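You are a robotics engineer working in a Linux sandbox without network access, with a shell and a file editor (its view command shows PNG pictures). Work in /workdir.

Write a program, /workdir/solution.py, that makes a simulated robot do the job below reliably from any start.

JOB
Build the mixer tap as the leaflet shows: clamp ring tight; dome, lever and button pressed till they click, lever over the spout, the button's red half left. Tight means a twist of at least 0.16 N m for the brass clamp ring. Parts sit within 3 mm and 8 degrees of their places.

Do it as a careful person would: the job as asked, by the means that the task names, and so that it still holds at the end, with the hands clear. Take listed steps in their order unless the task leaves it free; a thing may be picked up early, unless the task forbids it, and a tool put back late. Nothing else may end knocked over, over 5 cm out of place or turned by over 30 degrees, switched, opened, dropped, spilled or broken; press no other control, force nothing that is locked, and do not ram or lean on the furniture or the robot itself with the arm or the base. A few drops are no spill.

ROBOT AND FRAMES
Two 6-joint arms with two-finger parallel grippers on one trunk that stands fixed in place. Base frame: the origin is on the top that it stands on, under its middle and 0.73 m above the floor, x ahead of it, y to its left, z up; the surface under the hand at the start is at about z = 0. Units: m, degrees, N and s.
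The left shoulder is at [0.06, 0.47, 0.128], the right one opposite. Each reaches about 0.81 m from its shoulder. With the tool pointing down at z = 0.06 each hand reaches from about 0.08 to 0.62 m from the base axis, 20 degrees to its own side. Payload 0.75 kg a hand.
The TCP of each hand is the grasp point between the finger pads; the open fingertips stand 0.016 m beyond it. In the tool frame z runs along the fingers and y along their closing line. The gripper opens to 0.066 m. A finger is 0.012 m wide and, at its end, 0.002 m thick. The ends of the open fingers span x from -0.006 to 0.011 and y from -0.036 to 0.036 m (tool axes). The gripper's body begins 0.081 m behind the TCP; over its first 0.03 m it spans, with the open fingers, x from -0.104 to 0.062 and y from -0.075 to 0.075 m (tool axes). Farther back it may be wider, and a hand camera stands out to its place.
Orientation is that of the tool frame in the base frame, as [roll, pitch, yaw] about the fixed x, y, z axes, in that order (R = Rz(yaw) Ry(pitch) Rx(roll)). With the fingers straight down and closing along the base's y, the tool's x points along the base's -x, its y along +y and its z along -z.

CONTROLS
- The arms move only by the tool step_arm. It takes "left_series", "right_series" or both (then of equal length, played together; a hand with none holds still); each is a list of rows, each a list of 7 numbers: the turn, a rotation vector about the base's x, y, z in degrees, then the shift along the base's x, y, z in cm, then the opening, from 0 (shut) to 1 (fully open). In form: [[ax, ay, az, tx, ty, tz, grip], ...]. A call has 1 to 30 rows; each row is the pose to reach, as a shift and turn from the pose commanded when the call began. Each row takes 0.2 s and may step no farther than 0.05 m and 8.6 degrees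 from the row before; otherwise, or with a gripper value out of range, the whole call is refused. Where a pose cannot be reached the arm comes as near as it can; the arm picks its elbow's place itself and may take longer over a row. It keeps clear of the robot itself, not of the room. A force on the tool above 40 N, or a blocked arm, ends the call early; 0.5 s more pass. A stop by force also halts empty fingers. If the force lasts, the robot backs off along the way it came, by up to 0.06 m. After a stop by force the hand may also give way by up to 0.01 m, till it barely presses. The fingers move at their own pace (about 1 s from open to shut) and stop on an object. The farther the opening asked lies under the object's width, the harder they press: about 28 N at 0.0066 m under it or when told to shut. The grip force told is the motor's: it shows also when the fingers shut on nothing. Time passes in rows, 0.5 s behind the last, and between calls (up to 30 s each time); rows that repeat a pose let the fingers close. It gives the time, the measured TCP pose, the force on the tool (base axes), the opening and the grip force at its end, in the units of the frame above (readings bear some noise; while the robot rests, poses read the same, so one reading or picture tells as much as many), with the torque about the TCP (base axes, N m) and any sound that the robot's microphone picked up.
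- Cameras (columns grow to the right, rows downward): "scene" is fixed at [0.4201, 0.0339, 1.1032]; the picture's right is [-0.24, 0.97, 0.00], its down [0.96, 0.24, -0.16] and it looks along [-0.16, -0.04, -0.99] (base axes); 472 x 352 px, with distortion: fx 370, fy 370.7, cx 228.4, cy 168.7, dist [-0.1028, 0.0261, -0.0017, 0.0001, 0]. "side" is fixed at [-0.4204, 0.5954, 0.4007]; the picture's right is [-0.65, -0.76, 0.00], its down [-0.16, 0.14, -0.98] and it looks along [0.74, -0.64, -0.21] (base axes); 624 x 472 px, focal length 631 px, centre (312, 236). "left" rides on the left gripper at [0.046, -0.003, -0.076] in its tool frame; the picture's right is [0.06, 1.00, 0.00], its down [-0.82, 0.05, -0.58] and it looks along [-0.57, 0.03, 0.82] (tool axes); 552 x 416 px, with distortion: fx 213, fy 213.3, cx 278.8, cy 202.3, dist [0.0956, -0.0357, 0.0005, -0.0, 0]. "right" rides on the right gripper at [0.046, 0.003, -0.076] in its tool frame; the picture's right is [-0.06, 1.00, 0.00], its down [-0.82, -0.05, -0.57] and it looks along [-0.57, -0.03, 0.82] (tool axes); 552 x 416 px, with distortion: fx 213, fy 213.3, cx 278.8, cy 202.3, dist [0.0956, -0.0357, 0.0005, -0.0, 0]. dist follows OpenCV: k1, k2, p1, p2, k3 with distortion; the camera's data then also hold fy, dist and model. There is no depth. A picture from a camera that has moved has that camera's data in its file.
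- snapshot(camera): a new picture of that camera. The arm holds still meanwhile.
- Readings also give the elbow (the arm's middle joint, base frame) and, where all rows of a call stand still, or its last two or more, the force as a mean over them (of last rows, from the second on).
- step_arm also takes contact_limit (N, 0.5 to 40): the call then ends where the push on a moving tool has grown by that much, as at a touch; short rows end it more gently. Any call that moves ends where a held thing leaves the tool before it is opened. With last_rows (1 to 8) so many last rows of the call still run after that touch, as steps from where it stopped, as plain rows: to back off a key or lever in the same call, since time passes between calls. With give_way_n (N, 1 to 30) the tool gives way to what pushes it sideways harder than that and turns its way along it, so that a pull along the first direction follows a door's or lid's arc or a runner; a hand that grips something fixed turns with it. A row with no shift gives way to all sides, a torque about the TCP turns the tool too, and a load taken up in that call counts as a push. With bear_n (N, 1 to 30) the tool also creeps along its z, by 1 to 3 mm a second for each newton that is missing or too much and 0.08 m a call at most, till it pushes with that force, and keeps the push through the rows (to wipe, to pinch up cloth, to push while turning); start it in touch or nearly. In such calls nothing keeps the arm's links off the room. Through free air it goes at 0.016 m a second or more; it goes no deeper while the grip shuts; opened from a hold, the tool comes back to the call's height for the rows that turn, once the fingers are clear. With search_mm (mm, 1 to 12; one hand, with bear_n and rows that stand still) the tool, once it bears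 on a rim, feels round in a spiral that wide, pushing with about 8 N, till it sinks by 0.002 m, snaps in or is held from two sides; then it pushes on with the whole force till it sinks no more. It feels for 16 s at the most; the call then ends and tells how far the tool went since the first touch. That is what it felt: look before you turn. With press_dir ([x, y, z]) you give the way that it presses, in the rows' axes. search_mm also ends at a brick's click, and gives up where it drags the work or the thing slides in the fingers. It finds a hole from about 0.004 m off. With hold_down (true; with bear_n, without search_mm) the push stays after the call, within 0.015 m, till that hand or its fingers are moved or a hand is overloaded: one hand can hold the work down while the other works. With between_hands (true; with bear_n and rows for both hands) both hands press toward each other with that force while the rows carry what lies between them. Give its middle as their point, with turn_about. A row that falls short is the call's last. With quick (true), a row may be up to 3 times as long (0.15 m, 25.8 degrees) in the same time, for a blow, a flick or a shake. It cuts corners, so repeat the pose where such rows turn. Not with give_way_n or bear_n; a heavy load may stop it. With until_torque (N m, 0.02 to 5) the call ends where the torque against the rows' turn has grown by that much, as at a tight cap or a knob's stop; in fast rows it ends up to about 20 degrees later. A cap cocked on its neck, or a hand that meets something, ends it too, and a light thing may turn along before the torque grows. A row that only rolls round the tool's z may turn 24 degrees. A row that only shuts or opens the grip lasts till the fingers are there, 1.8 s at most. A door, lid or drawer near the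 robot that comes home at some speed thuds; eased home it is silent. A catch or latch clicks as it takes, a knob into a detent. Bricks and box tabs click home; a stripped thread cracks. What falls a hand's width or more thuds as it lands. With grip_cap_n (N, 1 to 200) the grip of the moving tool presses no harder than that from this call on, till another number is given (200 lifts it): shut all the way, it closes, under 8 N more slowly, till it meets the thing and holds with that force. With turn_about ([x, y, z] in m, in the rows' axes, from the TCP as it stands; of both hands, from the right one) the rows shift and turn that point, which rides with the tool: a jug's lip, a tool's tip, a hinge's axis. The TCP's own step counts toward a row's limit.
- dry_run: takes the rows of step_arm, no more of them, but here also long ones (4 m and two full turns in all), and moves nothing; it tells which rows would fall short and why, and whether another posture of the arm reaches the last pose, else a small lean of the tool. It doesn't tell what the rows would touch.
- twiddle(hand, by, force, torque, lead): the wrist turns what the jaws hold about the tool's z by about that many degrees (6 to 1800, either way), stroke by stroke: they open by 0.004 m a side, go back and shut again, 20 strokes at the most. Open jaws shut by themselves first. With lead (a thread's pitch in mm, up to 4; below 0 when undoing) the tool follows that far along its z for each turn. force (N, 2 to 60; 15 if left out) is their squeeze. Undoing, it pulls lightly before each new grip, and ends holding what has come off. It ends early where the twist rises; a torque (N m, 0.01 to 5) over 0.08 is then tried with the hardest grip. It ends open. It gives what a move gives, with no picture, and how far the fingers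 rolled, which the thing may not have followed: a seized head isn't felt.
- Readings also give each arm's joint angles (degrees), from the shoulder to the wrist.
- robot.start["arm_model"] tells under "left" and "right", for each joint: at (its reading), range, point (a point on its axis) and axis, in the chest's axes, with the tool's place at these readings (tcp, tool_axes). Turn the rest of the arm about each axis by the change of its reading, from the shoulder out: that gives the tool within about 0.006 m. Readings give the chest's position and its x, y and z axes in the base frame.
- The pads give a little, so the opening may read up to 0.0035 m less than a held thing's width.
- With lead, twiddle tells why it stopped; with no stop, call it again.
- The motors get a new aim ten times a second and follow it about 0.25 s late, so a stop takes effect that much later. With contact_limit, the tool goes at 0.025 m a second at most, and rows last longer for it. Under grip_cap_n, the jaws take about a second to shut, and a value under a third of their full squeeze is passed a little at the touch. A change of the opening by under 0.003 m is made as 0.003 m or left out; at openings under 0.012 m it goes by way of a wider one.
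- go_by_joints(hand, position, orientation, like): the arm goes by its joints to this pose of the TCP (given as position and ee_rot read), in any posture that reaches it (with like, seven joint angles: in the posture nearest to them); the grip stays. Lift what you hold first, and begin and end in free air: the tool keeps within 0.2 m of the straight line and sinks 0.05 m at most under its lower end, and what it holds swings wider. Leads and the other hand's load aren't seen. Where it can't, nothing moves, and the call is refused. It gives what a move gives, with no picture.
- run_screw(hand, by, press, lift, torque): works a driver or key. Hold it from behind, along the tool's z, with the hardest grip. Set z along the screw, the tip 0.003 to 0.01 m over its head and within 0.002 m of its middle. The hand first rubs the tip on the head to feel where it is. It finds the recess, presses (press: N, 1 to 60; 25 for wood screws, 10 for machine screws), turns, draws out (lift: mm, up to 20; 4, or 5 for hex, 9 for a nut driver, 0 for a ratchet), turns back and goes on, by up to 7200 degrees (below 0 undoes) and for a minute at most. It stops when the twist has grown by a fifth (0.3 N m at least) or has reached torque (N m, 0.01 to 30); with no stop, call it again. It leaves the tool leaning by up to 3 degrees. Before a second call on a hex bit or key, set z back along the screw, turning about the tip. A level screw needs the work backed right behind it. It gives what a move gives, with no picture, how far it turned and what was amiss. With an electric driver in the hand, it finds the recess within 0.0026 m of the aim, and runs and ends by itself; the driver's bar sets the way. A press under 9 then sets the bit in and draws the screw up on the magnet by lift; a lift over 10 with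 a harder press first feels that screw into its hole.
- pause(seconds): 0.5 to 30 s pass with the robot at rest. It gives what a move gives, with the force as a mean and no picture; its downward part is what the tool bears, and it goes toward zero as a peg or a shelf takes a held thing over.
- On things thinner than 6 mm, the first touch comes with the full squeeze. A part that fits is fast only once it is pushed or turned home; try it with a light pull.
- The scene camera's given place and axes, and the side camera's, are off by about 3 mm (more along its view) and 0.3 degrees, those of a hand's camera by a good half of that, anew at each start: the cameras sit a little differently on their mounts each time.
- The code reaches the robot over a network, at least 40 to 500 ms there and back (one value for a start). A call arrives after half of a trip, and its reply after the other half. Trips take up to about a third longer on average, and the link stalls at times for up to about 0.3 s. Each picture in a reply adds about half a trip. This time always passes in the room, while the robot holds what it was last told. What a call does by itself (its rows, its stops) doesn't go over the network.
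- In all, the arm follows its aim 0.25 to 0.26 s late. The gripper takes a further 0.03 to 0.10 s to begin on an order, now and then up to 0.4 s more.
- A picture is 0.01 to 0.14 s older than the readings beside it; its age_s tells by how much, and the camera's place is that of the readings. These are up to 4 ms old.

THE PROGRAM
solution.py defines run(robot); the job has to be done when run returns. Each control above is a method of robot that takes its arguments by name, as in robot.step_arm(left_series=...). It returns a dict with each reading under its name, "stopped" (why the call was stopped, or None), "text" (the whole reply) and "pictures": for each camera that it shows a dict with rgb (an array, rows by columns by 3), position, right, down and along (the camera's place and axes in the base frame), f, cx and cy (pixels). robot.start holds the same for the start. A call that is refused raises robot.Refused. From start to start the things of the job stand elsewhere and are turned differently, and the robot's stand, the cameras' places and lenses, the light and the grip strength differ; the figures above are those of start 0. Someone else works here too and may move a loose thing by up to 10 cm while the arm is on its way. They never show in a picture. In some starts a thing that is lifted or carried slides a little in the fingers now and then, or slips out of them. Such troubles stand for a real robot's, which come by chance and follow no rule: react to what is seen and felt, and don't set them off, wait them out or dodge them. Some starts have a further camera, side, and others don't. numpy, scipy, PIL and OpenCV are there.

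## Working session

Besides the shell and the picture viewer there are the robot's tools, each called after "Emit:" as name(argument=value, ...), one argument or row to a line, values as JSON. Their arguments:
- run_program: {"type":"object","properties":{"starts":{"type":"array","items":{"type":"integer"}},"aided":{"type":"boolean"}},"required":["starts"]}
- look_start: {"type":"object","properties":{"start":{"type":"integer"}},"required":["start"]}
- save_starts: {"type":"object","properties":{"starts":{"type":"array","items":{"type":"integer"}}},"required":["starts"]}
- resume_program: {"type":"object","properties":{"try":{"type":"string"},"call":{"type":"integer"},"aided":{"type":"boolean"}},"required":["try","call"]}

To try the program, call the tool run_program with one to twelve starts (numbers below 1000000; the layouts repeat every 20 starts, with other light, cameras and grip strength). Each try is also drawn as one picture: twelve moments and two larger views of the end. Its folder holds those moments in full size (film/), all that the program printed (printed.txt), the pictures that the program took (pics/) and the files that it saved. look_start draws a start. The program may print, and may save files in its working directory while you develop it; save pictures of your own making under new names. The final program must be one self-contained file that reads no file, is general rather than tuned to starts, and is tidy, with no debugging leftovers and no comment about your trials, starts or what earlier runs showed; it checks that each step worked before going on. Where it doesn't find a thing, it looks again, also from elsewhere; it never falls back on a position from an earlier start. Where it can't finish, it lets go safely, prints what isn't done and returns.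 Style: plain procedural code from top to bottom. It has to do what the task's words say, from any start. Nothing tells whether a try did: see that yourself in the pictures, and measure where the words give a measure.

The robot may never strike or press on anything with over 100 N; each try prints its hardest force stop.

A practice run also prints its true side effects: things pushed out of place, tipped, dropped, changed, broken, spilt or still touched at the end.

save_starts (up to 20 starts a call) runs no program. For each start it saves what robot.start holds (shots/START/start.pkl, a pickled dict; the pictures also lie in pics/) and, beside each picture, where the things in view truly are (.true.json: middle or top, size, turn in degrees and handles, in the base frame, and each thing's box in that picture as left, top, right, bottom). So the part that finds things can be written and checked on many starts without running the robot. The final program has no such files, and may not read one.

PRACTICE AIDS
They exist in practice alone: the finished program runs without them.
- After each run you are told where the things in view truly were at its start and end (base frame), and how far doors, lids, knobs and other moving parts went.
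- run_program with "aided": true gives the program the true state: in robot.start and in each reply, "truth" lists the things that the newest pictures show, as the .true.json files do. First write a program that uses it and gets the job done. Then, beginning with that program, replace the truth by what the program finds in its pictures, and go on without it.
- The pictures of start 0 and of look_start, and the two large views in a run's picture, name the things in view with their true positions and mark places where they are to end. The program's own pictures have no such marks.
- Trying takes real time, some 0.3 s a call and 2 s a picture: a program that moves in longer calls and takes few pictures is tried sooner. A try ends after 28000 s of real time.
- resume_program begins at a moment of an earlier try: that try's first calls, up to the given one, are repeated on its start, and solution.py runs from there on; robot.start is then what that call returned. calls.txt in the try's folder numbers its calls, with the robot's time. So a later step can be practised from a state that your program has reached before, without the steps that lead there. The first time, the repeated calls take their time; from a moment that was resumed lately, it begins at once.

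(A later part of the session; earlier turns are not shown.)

```bash
cd /workdir && ls && ls runs | tail -5 && wc -l dev/*.py && cat dev/g_steps.py
```

```text
S.pkl
V.pkl
ba0.py
ba1.py
dev
dims.py
ed.py
fing.py
fit0.py
fr.py
fr2.py
fr3.py
geo.py
lg.py
m1.py
mk.sh
mont.py
old
pics
runs
shots
solution.py
start0
sv.py
t1.py
t2.py
t3.py
tr.sh
ut.py
v
016_start57
016_start58
016_start59
017_start61
017_start66
  526 dev/a_core.py
  160 dev/b_model.py
   54 dev/c_motion.py
  168 dev/d_plan.py
  241 dev/e_find.py
  565 dev/g_steps.py
   38 dev/m1.py
   32 dev/m2.py
   57 dev/z_dbg.py
 1841 total


# ---------------------------------------------------------------- the parts and how they are handled

def part(model, sure, pad, width, squeeze, over, gate, inside, release, seat, yaw=None, x=0.0, press=None):
    """How a part is handled, from millimetres and newtons.

    sure: the likeness from which it counts as seen. pad, width, squeeze: the height on it, the width and
    the force of the grip. Heights of its foot on the tap: over what is there already, at the gate where it
    has to be lined up, where it is surely inside, where it is let go, and in its seat. yaw, x: its turn
    (None if it is round) and its place. press: the opening and the height at which fingertips push it home."""
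    return dict(model=model, sure=sure, pad=pad * MM, width=width * MM, squeeze=squeeze, over=over * MM,
                gate=gate * MM, inside=inside * MM, release=release * MM, seat=seat * MM, yaw=yaw, x=x * MM,
                press=press and np.array(press) * MM)


PARTS = {
    "foot seal": part(SEAL, 0.62, 7, 34, 6, 112, 112, 113, 108, 82),
    "cartridge": part(CARTRIDGE, 0.6, 52, 9, 60, 119, 119, 106, 90, 90, yaw=-90 * DEG, press=(2, 62)),
    "clamp ring": part(RING, 0.37, 9, 48, 60, 152, 119, 115.5, 111, 106),
    "dome": part(DOME, 0.5, 11, 54, 60, 152, 127, 123.5, 101, 100, press=(33, 35)),
    "limiter ring": part(LIMITER, 0.42, 6.5, 23.5, 20, 152, 152, 148.5, 139, 134),
    "lever": part(LEVER, 0.6, 9, 44, 60, 152, 146, 142.5, 136, 135, yaw=-90 * DEG, press=(9, 30)),
    "button": part(BUTTON, 0.3, 10, 18, 60, 165, 165, 163.5, 159, 159, yaw=-90 * DEG, press=(4, 14)),
    "waste rod": part(ROD, 0.65, 83, 14, 60, 62, 60, 56.5, 42, 18, x=50),
}
CLICKING = ("dome", "lever", "button")
# The parts that go on another part: which, and at what height on it.
GUIDES = {"clamp ring": ("cartridge", 0.043), "button": ("lever", 0.03)}
PAD = np.array([0.003, 0, 0.012])   # where the fingers touch, in the tool's frame
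ALL_ROUND = np.arange(0, 360, 15) * DEG
LEANS = np.array([0, 10, -10, 18, -18, 25, -25, 31, 37]) * DEG
FALLEN = 35 * DEG


def grips_at(height, yaws, leans):
    return [hand_down([0, 0, height], yaw) @ turn([0, -lean, 0]) @ shift(*-PAD) for lean in leans for yaw in yaws]


def grip_yaws(name):
    """From which sides the fingers can take the part: by the flats of a stem, or beside a lever's arm."""
    if name == "cartridge":
        return ALL_ROUND[::6]
    return ALL_ROUND[np.abs(np.sin(ALL_ROUND)) > 0.8] if name == "lever" else ALL_ROUND


def seat_of(room, name, height="seat"):
    spec = PARTS[name]
    return room["tap"] @ shift(spec["x"], 0, spec[height]) @ spin(spec["yaw"] or 0.0)


def turning_of(name):
    """How far, in degrees, a fit may turn the part about its axis."""
    return 5 if name in ("lever", "cartridge") else 0.1


# ---------------------------------------------------------------- looking

def look_at(room, point, distance=0.12, yaws=ALL_ROUND, leans=(0, 18, 35)):
    """A view of a point from the hand that gets there best; and that hand."""
    poses = [hand_down([0, 0, 0], yaw) @ turn([0, -lean * DEG, 0]) @ shift(0.3 * distance, 0, -distance)
             for lean in leans for yaw in yaws]
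    poses = [pose @ shift(-0.02) for pose in poses]
    arm, pose, _ = plan(room, None, 0.066, poses, (shift(*point), 0), [(shift(*point), 0)])
    arm["grip"] = 1.0
    travel(room, arm, shift(*point) @ pose)
    return look(arm), arm


def look_at_tap(arm):
    """A view near the tap, and what has to be added to the hand's pose to match it."""
    view = look(arm)
    sight_board(arm, view)
    return view, view["tool"] @ inverse(true_pose(arm))


def look_from_above(room):
    """The scene camera's view with both hands out of the way."""
    for arm in room["arms"]:
        if not arm["parked"]:
            park(room, arm)
    view = as_view(room["robot"].snapshot(camera="scene")["pictures"]["scene"])
    view["pose"] = room["scene offset"] @ view["pose"]
    return view


def calibrate(room, arm):
    """Has the arm look at its fingers, and at the tap's board from several sides."""
    sight_fingers(arm, look(arm))
    seen = 0
    for x, y, z, yaw in ((-0.02, 0.05, 0.24, 90), (-0.04, 0.04, 0.17, 45), (0, 0.03, 0.17, 135),
                         (0, 0, 0.2, 180), (-0.02, 0.1, 0.16, 90), (0, 0, 0.17, 20)):
        pose = within_reach(arm, room["tap"] @ hand_down([x, y * arm["side"], z], -yaw * arm["side"] * DEG))
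        if np.isfinite(strain(arm, obstacles(room), hand_balls(0.066), pose, 0)):
            travel(room, arm, pose)
            seen += sight_board(arm, look(arm))
    trace("calibrated", seen, arm["fix"][14:16] / MM, arm["fix"][16] / DEG)
    if seen < 3:
        raise Setback("the tap's board is not seen")


def survey(room):
    """Finds the tap, calibrates both arms on it, and notes what stands on the table."""
    scene = look_from_above(room)
    views = [scene] + [as_view(room["robot"].start["pictures"][arm["name"]]) for arm in room["arms"]]
    taps = [find_tap(view) for view in views]
    if all(tap is None for tap in taps):
        raise Setback("the tap is not seen")
    room["tap"][:] = next(tap for tap in taps if tap is not None)
    fixed = robot_blocks(room["arms"])
    room["fixtures"] = fixed + tap_blocks(room["tap"]) + find_leaflet(scene)
    left, right = room["arms"]
    calibrate(room, right)
    room["tap"][:] = inverse(footing(right, right["fix"])) @ room["tap"]
    right["fix"][14:] = 0
    if taps[0] is not None:
        room["scene offset"] = room["tap"] @ inverse(taps[0])
    scene["pose"] = room["scene offset"] @ scene["pose"]
    room["fixtures"] = fixed + tap_blocks(room["tap"]) + find_leaflet(scene)
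    calibrate(room, left)
    room["stands"] = find_stands(room, cleared(room, scene))
    for name in ("clamp ring", "limiter ring", "dome", "lever", "cartridge", "foot seal", "button"):
        for score, pose in sightings(room, cleared(room, scene, room["places"]), name, [0])[:1]:
            trace("survey", name, score, vs(name, pose))
            if score > PARTS[name]["sure"]:
                room["places"][name] = pose
    locate(room, "waste rod")


def refine(view, name, pose):
    """The pose of a part that rests near this pose, perhaps leaning on something; and the edges' share."""
    model = PARTS[name]["model"]
    turning = 5 if FALLEN < tilt(pose) < np.pi - FALLEN else turning_of(name)
    pose, share = best_fit(view, model, pose, leeway((2, 2, 0.3), (0.3, 0.3, turning)), [raised(pose, 0.003)],
                           leeway((3, 3, 4), (12, 12, turning)), model["middle"][2])
    return red_side(view, pose) if name == "button" and tilt(pose) < FALLEN else pose, share


def sight_part(room, view, name, pose):
    """The part's pose in a close view, where it was seen at this pose a moment ago."""
    scores, places = likeness(cleared(room, view), PARTS[name]["model"], pose, 0.012)
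    if lowest(name, pose) < 2 * BOARD_TOP:
        if scores.max() < 0.8 * PARTS[name]["sure"]:
            raise Setback("it has moved")
        pose = shift(*(places[scores.argmax()] - pose[:3, 3])) @ pose
    pose, share = refine(view, name, pose)
    trace("sight", scores.max(), share, vs(name, pose))
    return pose


def inspect(room, name, point):
    """The part's pose if a close look finds it near the point. Notes what stands round it, too."""
    view, spec = look_at(room, point)[0], PARTS[name]
    others = [other for other in list(PARTS)[:-1] if other != name and other not in room["done"]]
    for other in others:
        score, pose = best_match(room, cleared(room, view), other, rest_poses(other, [0]), point, 0.09)
        if score > PARTS[other]["sure"] + 0.15:
            room["places"][other] = pose
    view, found = cleared(room, view, room["places"]), []
    for angle in [0.0, *spec["model"]["rests"]]:
        score, pose = best_match(room, view, name, rest_poses(name, [angle]), point, 0.045)
        if score > spec["sure"] and (name != "waste rod" or angle or in_stand(room, view, pose)):
            pose, share = refine(view, name, pose)
            trace("inspect", name, angle / DEG, score, share, "tilt", tilt(pose) / DEG, vs(name, pose))
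            found.append((score + share + 0.1 * (angle == 0), pose))
    return max(found, key=lambda one: one[0])[1] if found else None


def in_stand(room, view, pose):
    wood = sample(colours_in(view)["wood"], project(view, ground_grid(at_height(pose, STAND_TOP), 0.01, 0.002)))
    return np.nan_to_num(wood).mean() > 0.4 and not ground_at(room, pose[:3, 3])


def leads(room, name, last):
    """Points where the part may be: where it was last, then what the scene camera and the hands see."""
    if name == "waste rod":
        yield from (np.array([*stand[:2], 0.06]) for stand in list(room["stands"]))
    if last is not None:
        yield last
    spots = [np.array([x, y, 0]) for x in (-0.1, 0.1, 0.28, 0.46) for y in (-0.35, -0.14, 0.14, 0.35)]
    spots.sort(key=lambda spot: np.linalg.norm(spot - (0 if last is None else last)))
    for spot in [None] + spots:
        try:
            view = look_from_above(room) if spot is None else look_at(room, spot, 0.21)[0]
        except Setback:
            continue
        view, rests = cleared(room, view, room["places"]), list(PARTS[name]["model"]["rests"])
        if name == "waste rod":
            yield from (np.array([*stand[:2], 0.06]) for stand in find_stands(room, view))
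        for score, pose in sightings(room, view, name, rests + [0] * (name != "waste rod"))[:3]:
            trace("lead", score, pose[:3, 3] / MM)
            if score > 0.85 * PARTS[name]["sure"]:
                yield middle_of(name, pose)


def locate(room, name):
    """Finds the part on the table."""
    last, tried = room["places"].pop(name, None), []
    for point in leads(room, name, None if last is None else middle_of(name, last)):
        if sum(np.linalg.norm(point[:2] - other) < 0.02 for other in tried) > 1:
            continue
        tried.append(point[:2])
        try:
            pose = inspect(room, name, point)
        except Setback:
            continue
        if pose is not None:
            room["places"][name] = pose
            if name == "waste rod" and tilt(pose) < FALLEN:
                stand = shift(*pose[:2, 3]) @ spin(heading(room["tap"]))
                room["stands"] = [one for one in room["stands"] if np.linalg.norm(one[:2] - pose[:2, 3]) > 0.03] \
                    + [block(stand, 0, 0, 0.014, 0.014, 0, STAND_TOP), block(stand, 0, 0, 0.014, 0.024, 0, 0.004)]
            return pose
    raise Setback("it is nowhere to be seen")


def find_lug(room, pose):
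    """The cartridge's pose with its true turn, for which a hand goes round it till the lug shows."""
    turns, yaws = np.arange(0, 360, 3) * DEG, ALL_ROUND
    signs = 0 * turns
    while len(yaws):
        view = look_at(room, middle_of("cartridge", pose), 0.1, yaws, (18, 30))[0]
        pose = room["places"]["cartridge"] = sight_part(room, view, "cartridge", pose)
        signs += ndimage.uniform_filter1d(lug_signs(view, pose, turns), 3, mode="wrap")
        pose = pose @ spin(turns[signs.argmax()] - heading(pose))
        rival = signs[np.abs(wrapped(turns - heading(pose))) > 35 * DEG].max()
        trace("lug", signs.max(), rival, vs("cartridge", pose))
        if signs.max() > max(0.45, rival + 0.35):
            return refine(view, "cartridge", pose)[0]
        yaws = yaws[np.abs(wrapped(yaws - heading(view["tool"]))) > 55 * DEG]
    raise Setback("its lug is not seen")


def sight_on_tap(room, name):
    """The part's pose if it is on the tap, however badly; else None."""
    spec, seat = PARTS[name], seat_of(room, name)
    resting = at_height(seat, spec["release"]) if name in ("foot seal", "clamp ring") else seat
    view, arm = look_at(room, middle_of(name, resting), 0.04 + spec["model"]["middle"][2], leans=(0, -15, 15, -30))
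    sight_board(arm, view)
    view["in the way"] = [(BODY, room["tap"])]
    pose, share = best_fit(view, spec["model"], resting, leeway((0.8, 0.8, 2.5), (1, 1, turning_of(name))),
                           [at_height(seat, z) for z in np.arange(spec["seat"] + 0.003, spec["gate"] + 0.002, 0.005)],
                           leeway((3, 3, 3), (8, 8, 2 * turning_of(name))), spec["model"]["middle"][2])
    pose = red_side(view, pose) if name == "button" else pose
    shown = likeness(view, spec["model"], pose, margin=False)[0][0]
    if name == "lever":
        shown -= likeness(view, LIMITER, room["places"]["limiter ring"], margin=False)[0][0]
    trace("on tap", shown, share, difference(pose, seat) / np.repeat([MM, DEG], 3), vs(name, pose))
    return pose if shown > 0.35 and share > 0.25 else None


# ---------------------------------------------------------------- handling

def take(room, arm, name, grip, width):
    """Picks the part up from where it was seen last, by a grip of that width."""
    spec, pose = PARTS[name], room["places"][name]
    clear = highest(name, pose) - apply(pose @ grip, [0, 0, FINGERTIP])[2]
    arm["grip"] = min(1.0, (width + 0.02) / 0.066)
    travel(room, arm, raised(pose @ grip, clear + 0.035))
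    for above in (clear + 0.008, min(clear, 0.008)):
        pose = room["places"][name] = sight_part(room, look(arm), name, pose)
        move(arm, raised(pose @ grip, above + 0.003), 0.012)
        settle(arm, raised(pose @ grip, above), near=1.2 * MM, level=5 * MM)
    settle(arm, pose @ grip, near=0.9 * MM, tries=5)
    pose = room["places"][name] = sight_part(room, look(arm), name, pose)
    if np.linalg.norm(difference(true_pose(arm), pose @ grip)[:3]) > 0.004:
        raise Setback("the fingers did not get round it")
    held = inverse(true_pose(arm)) @ pose
    held[1, 3] -= apply(held @ grip, PAD)[1]
    set_grip(arm, 0, grip_cap_n=spec["squeeze"])
    arm["held"] = dict(name=name, pose=held, anchor=held, width=width, pad=apply(grip, PAD)[2])
    del room["places"][name]
    check_held(arm)
    rise = 0.045 if lowest(name, pose) < 2 * BOARD_TOP else spec["over"] + 0.012 - pose[2, 3]
    move(arm, raised(true_pose(arm), rise), 0.015)
    sight_held(arm, look(arm))


def check_held(arm):
    if not 0.75 * arm["held"]["width"] - 1 * MM < arm["width"] < arm["held"]["width"] + 4 * MM:
        raise Setback("it is not in the fingers")


def held_pose(arm):
    return true_pose(arm) @ arm["held"]["pose"]


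def sight_held(arm, view):
    """Finds how the part lies in the fingers now."""
    check_held(arm)
    held = arm["held"]
    guess = view["tool"] @ held["anchor"]
    frame = guess @ spin(np.arctan2(-held["anchor"][1, 0], held["anchor"][1, 1]))   # y along the closing line
    turning = 4 if held["name"] == "lever" else 0.1
    pose, share = best_fit(view, PARTS[held["name"]]["model"], guess, leeway((0.7, 0.5, 2), (1, 1.3, turning), frame),
                           [guess, view["tool"] @ held["pose"]], leeway((4, 0.6, 4), (1.5, 8, 2 * turning), frame), held["pad"])
    if held["name"] == "button" and tilt(pose) < FALLEN:
        pose = red_side(view, pose)
    trace("held", share, difference(pose, guess) / np.repeat([MM, DEG], 3), vs(held["name"], pose))
    if share > 0.35:
        held["pose"] = inverse(view["tool"]) @ pose
        if np.any(np.abs(difference(pose, guess)) > np.repeat([3 * MM, 3 * DEG], 3)):
            held["anchor"] = held["pose"]


def line_up(room, arm, goal):
    """Brings the held part to the goal, by the look of both. Gives the goal as the arm reckons it."""
    view, offset = look_at_tap(arm)
    sight_held(arm, view)
    name = arm["held"]["name"]
    if name in GUIDES:
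        guide, height = GUIDES[name]
        view["in the way"] = [(PARTS[name]["model"], view["tool"] @ arm["held"]["pose"]), (BODY, room["tap"])]
        pose, share = fit_part(view, PARTS[guide]["model"], room["places"][guide], leeway((0.8, 0.8, 0.2), (0.1, 0.1, 1)))
        trace("guide", share, difference(pose, room["places"][guide])[:2] / MM, vs(guide, pose))
        pose = pose if share > 0.4 else room["places"][guide]
        goal = shift(*(apply(pose, [0, 0, height]) - room["tap"][:3, 3])[:2]) @ goal
    goal = inverse(offset) @ goal
    if tilt(held_pose(arm)) > 15 * DEG:
        raise Setback("it has turned in the fingers")
    if tilt(held_pose(arm)) > 2.5 * DEG:
        move(arm, raised(goal, 0.005) @ inverse(arm["held"]["pose"]), 0.008)
    settle(arm, goal, arm["held"]["pose"], 0.5 * MM, 2 * MM)
    return goal


def put_on(room, arm, goal):
    """Takes the held part to the tap and lowers it into its place, feeling round where it stands on a rim."""
    held = arm["held"]
    name, spec = held["name"], PARTS[held["name"]]
    travel(room, arm, at_height(goal, spec["over"] + 0.02) @ inverse(held["pose"]))
    sight_held(arm, look_at_tap(arm)[0])
    if spec["over"] > spec["gate"] + 0.01:
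        settle(arm, at_height(goal, spec["over"] + 0.015), held["pose"], 1.5 * MM, 8 * MM)
    move(arm, at_height(goal, spec["gate"] + 0.012) @ inverse(held["pose"]), 0.008)
    settle(arm, at_height(goal, spec["gate"] + 0.006), held["pose"], 1.5 * MM, 3 * MM)
    for x, y in ((0, 0), (0, 0), (1, 0), (-1, 0), (0, 1), (0, -1), (2, 1), (-2, -1), (-1, 2), (1, -2)):
        aim, clicks = line_up(room, arm, shift(x * MM, y * MM) @ at_height(goal, spec["gate"] + 0.003)), arm["clicks"]
        dip(arm, held_pose(arm)[2, 3] - max(spec["release"], spec["gate"] - 0.0055))
        if name == "cartridge":
            sink(arm, at_height(aim, spec["seat"] - 0.004) @ inverse(held["pose"]), 28)
        sight_held(arm, look(arm))
        trace("dip", held_pose(arm)[2, 3], arm["push"])
        if held_pose(arm)[2, 3] < spec["inside"]:
            if name != "button":
                break
            sink(arm, raised(true_pose(arm), -0.008), 30)
            if arm["clicks"] > clicks or held_pose(arm)[2, 3] < spec["seat"] + 0.002:
                break
        settle(arm, raised(aim, 0.002), held["pose"], 2 * MM, 2 * MM)
    else:
        raise Setback("it does not go in")
    if held_pose(arm)[2, 3] > spec["release"] + 0.004 and name != "cartridge":
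        sink(arm, at_height(aim, spec["release"]) @ inverse(held["pose"]), TOUCH)
        trace("sunk", held_pose(arm)[2, 3])
    else:
        ease_off(arm)
    let_go(room, arm)


def let_go(room, arm):
    """Opens the fingers and lifts them clear of the part."""
    name, width = arm["held"]["name"], arm["held"]["width"]
    pose = room["places"][name] = held_pose(arm)
    arm["held"] = None
    set_grip(arm, width + 0.011)
    move(arm, within_reach(arm, at_height(true_pose(arm), highest(name, pose) + 0.032)), 0.012)


def free_places(room, name, pose):
    """This pose of the part at clear spots of the table, turned every way."""
    spots = [np.array([x, y, 0, 0]) for x in np.arange(0.1, 0.5, 0.06) for y in np.arange(-0.36, 0.37, 0.06)]
    blocks = obstacles(room, name)[1:]
    spots.sort(key=lambda spot: -min(gaps(blocks, spot[None]).min(), 0.1) + 0.1 * np.hypot(spot[0] - 0.3, abs(spot[1]) - 0.25))
    return [(shift(*spot[:2]) @ spin(yaw) @ pose, 0.04) for spot in spots[:14] for yaw in ALL_ROUND[::2]]


def put_down(room, arm, goal):
    travel(room, arm, raised(goal, 0.025) @ inverse(arm["held"]["pose"]))
    settle(arm, raised(goal, 0.005), arm["held"]["pose"], 0.01, 2 * MM)
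    dip(arm, held_pose(arm)[2, 3] - goal[2, 3] + 1 * MM)
    let_go(room, arm)


def set_upright(room, name):
    """Takes a fallen part with the hand leaning one way and puts it down leaning the other way. An
    upturned part that cannot be turned far enough in one go is laid on its side."""
    pose, spec = room["places"][name], PARTS[name]
    height, width = (0.025, 0.035) if name == "cartridge" else (spec["pad"] - 0.002 * (spec["pad"] < 0.008), spec["width"])
    yaws = [yaw for yaw in grip_yaws(name) if abs((pose @ spin(yaw))[2, 1]) < 0.3]
    for left in np.array([0, 15, 30, 45, 90]) * DEG:
        options = []
        for sign in (1, -1):
            for yaw in yaws:
                rest = spin(yaw) @ turn([0, sign * left, 0]) @ spin(-yaw) @ shift(0, 0, -height)
                rest = raised(rest, 0.008 * (FALLEN < left < 80 * DEG) - lowest(name, rest))
                options.append((grips_at(height, [yaw], sign * ((tilt(pose) + left) / 2 + np.array([-8, -4, 0, 4, 8]) * DEG)), spin(-yaw) @ rest))
        for grips, rest in options:
            try:
                arm, grip, goal = plan(room, name, min(0.066, width + 0.02), grips, (pose, 0.05), free_places(room, name, rest))
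            except Setback:
                continue
            take(room, arm, name, grip, width)
            return put_down(room, arm, goal)
    raise Setback("no hand can set it upright")


def bring(room, name):
    """Picks the part up and puts it on the tap."""
    spec, pose, seat = PARTS[name], room["places"][name], seat_of(room, name, "release")
    if tilt(pose) < FALLEN:
        grips = grips_at(spec["pad"], grip_yaws(name), LEANS)
        if spec["yaw"] is None:
            pose = room["places"][name] = pose @ spin(heading(seat) - heading(pose))
    else:
        grips = grips_at(spec["pad"], [0, np.pi], np.array([-40, -47, -55, 47, 55]) * DEG)
    goals = [(seat @ spin(yaw), spec["over"] + 0.02 - spec["release"]) for yaw in (ALL_ROUND if spec["yaw"] is None else [0])]
    arm, grip, goal = plan(room, name, min(0.066, spec["width"] + 0.02), grips, (pose, 0.05), goals)
    take(room, arm, name, grip, spec["width"])
    put_on(room, arm, goal)


def press_home(room, name):
    """Pushes the part down with the fingertips, till it clicks or takes the whole force."""
    spec, pose = PARTS[name], room["places"][name]
    width, height = spec["press"]
    upright = shift(*apply(pose, [0, 0, height]))
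    arm, grip, _ = plan(room, name, width, grips_at(0.004, ALL_ROUND, LEANS),
                        (raised(upright, 0.02), 0), [(raised(upright, 0.02), 0)])
    touch = upright @ grip
    arm["grip"] = width / 0.066
    travel(room, arm, at_height(touch, max(touch[2, 3], spec["over"] + 0.01) + 0.02))
    set_grip(arm, width, grip_cap_n=200)
    move(arm, raised(touch, 0.012), 0.01)
    touch = inverse(look_at_tap(arm)[1]) @ touch
    settle(arm, raised(touch, 0.003), level=2 * MM)
    dip(arm, 0.008)
    sink(arm, raised(touch, spec["seat"] - pose[2, 3] - 0.006), 33)
    trace("pressed", true_pose(arm)[2, 3] - touch[2, 3] + pose[2, 3], arm["clicks"])
    move(arm, raised(touch, 0.022), 0.012)


def screw_down(room):
    """Turns the clamp ring clockwise, stroke by stroke; True once it is tight."""
    axis = room["tap"][:3, 3]
    arm = min(room["arms"], key=lambda one: np.linalg.norm(one["points"][1] - axis))
    start = hand_down(axis + [0, 0, 0.131], bearing(arm, axis) + 120 * DEG) @ shift(-1 * MM)
    arm["grip"] = 1.0
    travel(room, arm, within_reach(arm, raised(start, 0.045)), "cartridge")
    clockwise = -np.sign(forward(arm, arm["joints"])[1][5, 5]) * np.eye(6)[5]
    twist = 0.0
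    for _ in range(8):
        move(arm, raised(start, 0.002), 0.012)
        settle(arm, start, near=1 * MM, level=2 * MM)
        set_grip(arm, 0, grip_cap_n=200)
        before = fine_joints(arm)
        if not drive(arm, before + clockwise * 228 * DEG, until_torque=0.2):
            for _ in range(8):
                play_rows(arm, [[0, 0, 0, 0, 0, -k * DEG] for k in (1, 2)])
                twist = max(twist, arm["twist"])
                if twist > 0.36:
                    break
        trace("stroke", (fine_joints(arm) - before) @ clockwise / DEG, twist)
        set_grip(arm, 0.066)
        if twist > 0.26:
            break
    move(arm, within_reach(arm, raised(true_pose(arm), 0.045)), 0.012)
    return twist > 0.26


def recover(room):
    """After a setback: lifts the hand at work, and puts down what it still holds."""
    for arm in room["arms"]:
        if arm["parked"]:
            continue
        ease_off(arm)
        held = arm["held"]
        if held and arm["width"] < 3 * MM:
            room["places"][held["name"]] = raised(held_pose(arm), -lowest(held["name"], held_pose(arm)))
            held = arm["held"] = None
        if not held and arm["grip"] == 0:
            set_grip(arm, arm["width"] + 0.02)
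        pose = true_pose(arm)
        height = 0.2 if apart(pose, room["tap"]) < 0.07 else 0.1
        if held and apart(pose, room["tap"]) < 0.07:
            height = pose[2, 3] + PARTS[held["name"]]["over"] + 0.01 - lowest(held["name"], held_pose(arm))
        if pose[2, 3] < height:
            move(arm, within_reach(arm, at_height(pose, height)), 0.012)
        if held:
            goals = free_places(room, held["name"], np.eye(4))
            put_down(room, arm, plan(room, None, arm["width"] + 0.011, [inverse(held["pose"])], None, goals, [arm])[2])


# ---------------------------------------------------------------- the job

def is_placed(room, name, pose):
    """Whether the part sits on the tap so that it only has to be pressed or screwed home."""
    spec, error = PARTS[name], difference(pose, seat_of(room, name))
    if name == "foot seal":
        return np.hypot(*error[:2]) < 4 * MM
    return np.hypot(*error[:2]) < 3.5 * MM and pose[2, 3] < min(spec["inside"], spec["release"] + 0.012) + 1 * MM \
        and tilt(pose) < 8 * DEG and (spec["yaw"] is None or abs(wrapped(heading(pose) - heading(seat_of(room, name)))) < (6 if name == "button" else 12) * DEG)


def fasten(room, name):
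    """Presses or screws the placed part home; True if it is fast."""
    def clicked():
        return sum(arm["clicks"] for arm in room["arms"]) > CLICKING.index(name)
    if name == "clamp ring":
        return screw_down(room)
    if name == "cartridge" and room["places"][name][2, 3] > PARTS[name]["seat"] + 0.0035:
        press_home(room, name)
        return False
    if name in CLICKING and not clicked():
        press_home(room, name)
        return clicked()
    return True


def fit(room, name):
    """One step of the leaflet. It goes on from whatever it finds till the part is fast; False if it never is."""
    near_tap = False
    for _ in range(16):
        try:
            pose = sight_on_tap(room, name) if near_tap else None
            if pose is None:
                pose = locate(room, name)
                if name == "cartridge" and tilt(pose) < FALLEN:
                    pose = find_lug(room, pose)
            room["places"][name] = pose
            if is_placed(room, name, pose):
                if fasten(room, name):
                    room["places"][name] = at_height(pose, PARTS[name]["seat"])
                    return True
            elif tilt(pose) > FALLEN and name != "waste rod":
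                set_upright(room, name)
            else:
                bring(room, name)
        except (Setback, room["robot"].Refused) as setback:
            print(f"{name}: {setback}")
            trace("SETBACK", name, setback)
            recover(room)
        near_tap = name not in room["places"] or apart(room["places"][name], seat_of(room, name)) < 0.06
    return False


def main(robot):
    tap = np.eye(4)
    arms = [new_arm(robot, name, tap) for name in ("left", "right")]
    room = {"robot": robot, "tap": tap, "arms": arms, "fixtures": robot_blocks(arms), "stands": [], "places": {},
            "done": [], "scene offset": np.eye(4)}
    trace("room", room)
    try:
        survey(room)
        for name in PARTS:
            trace("STEP", name)
            if not fit(room, name):
                break
            room["done"].append(name)
        for arm in arms:
            park(room, arm)
    except (Setback, robot.Refused) as setback:
        print("Stopped:", setback)
    missing = [name for name in PARTS if name not in room["done"]]
    print("Not done: " + ", ".join(missing) if missing else "The tap is built.")
```

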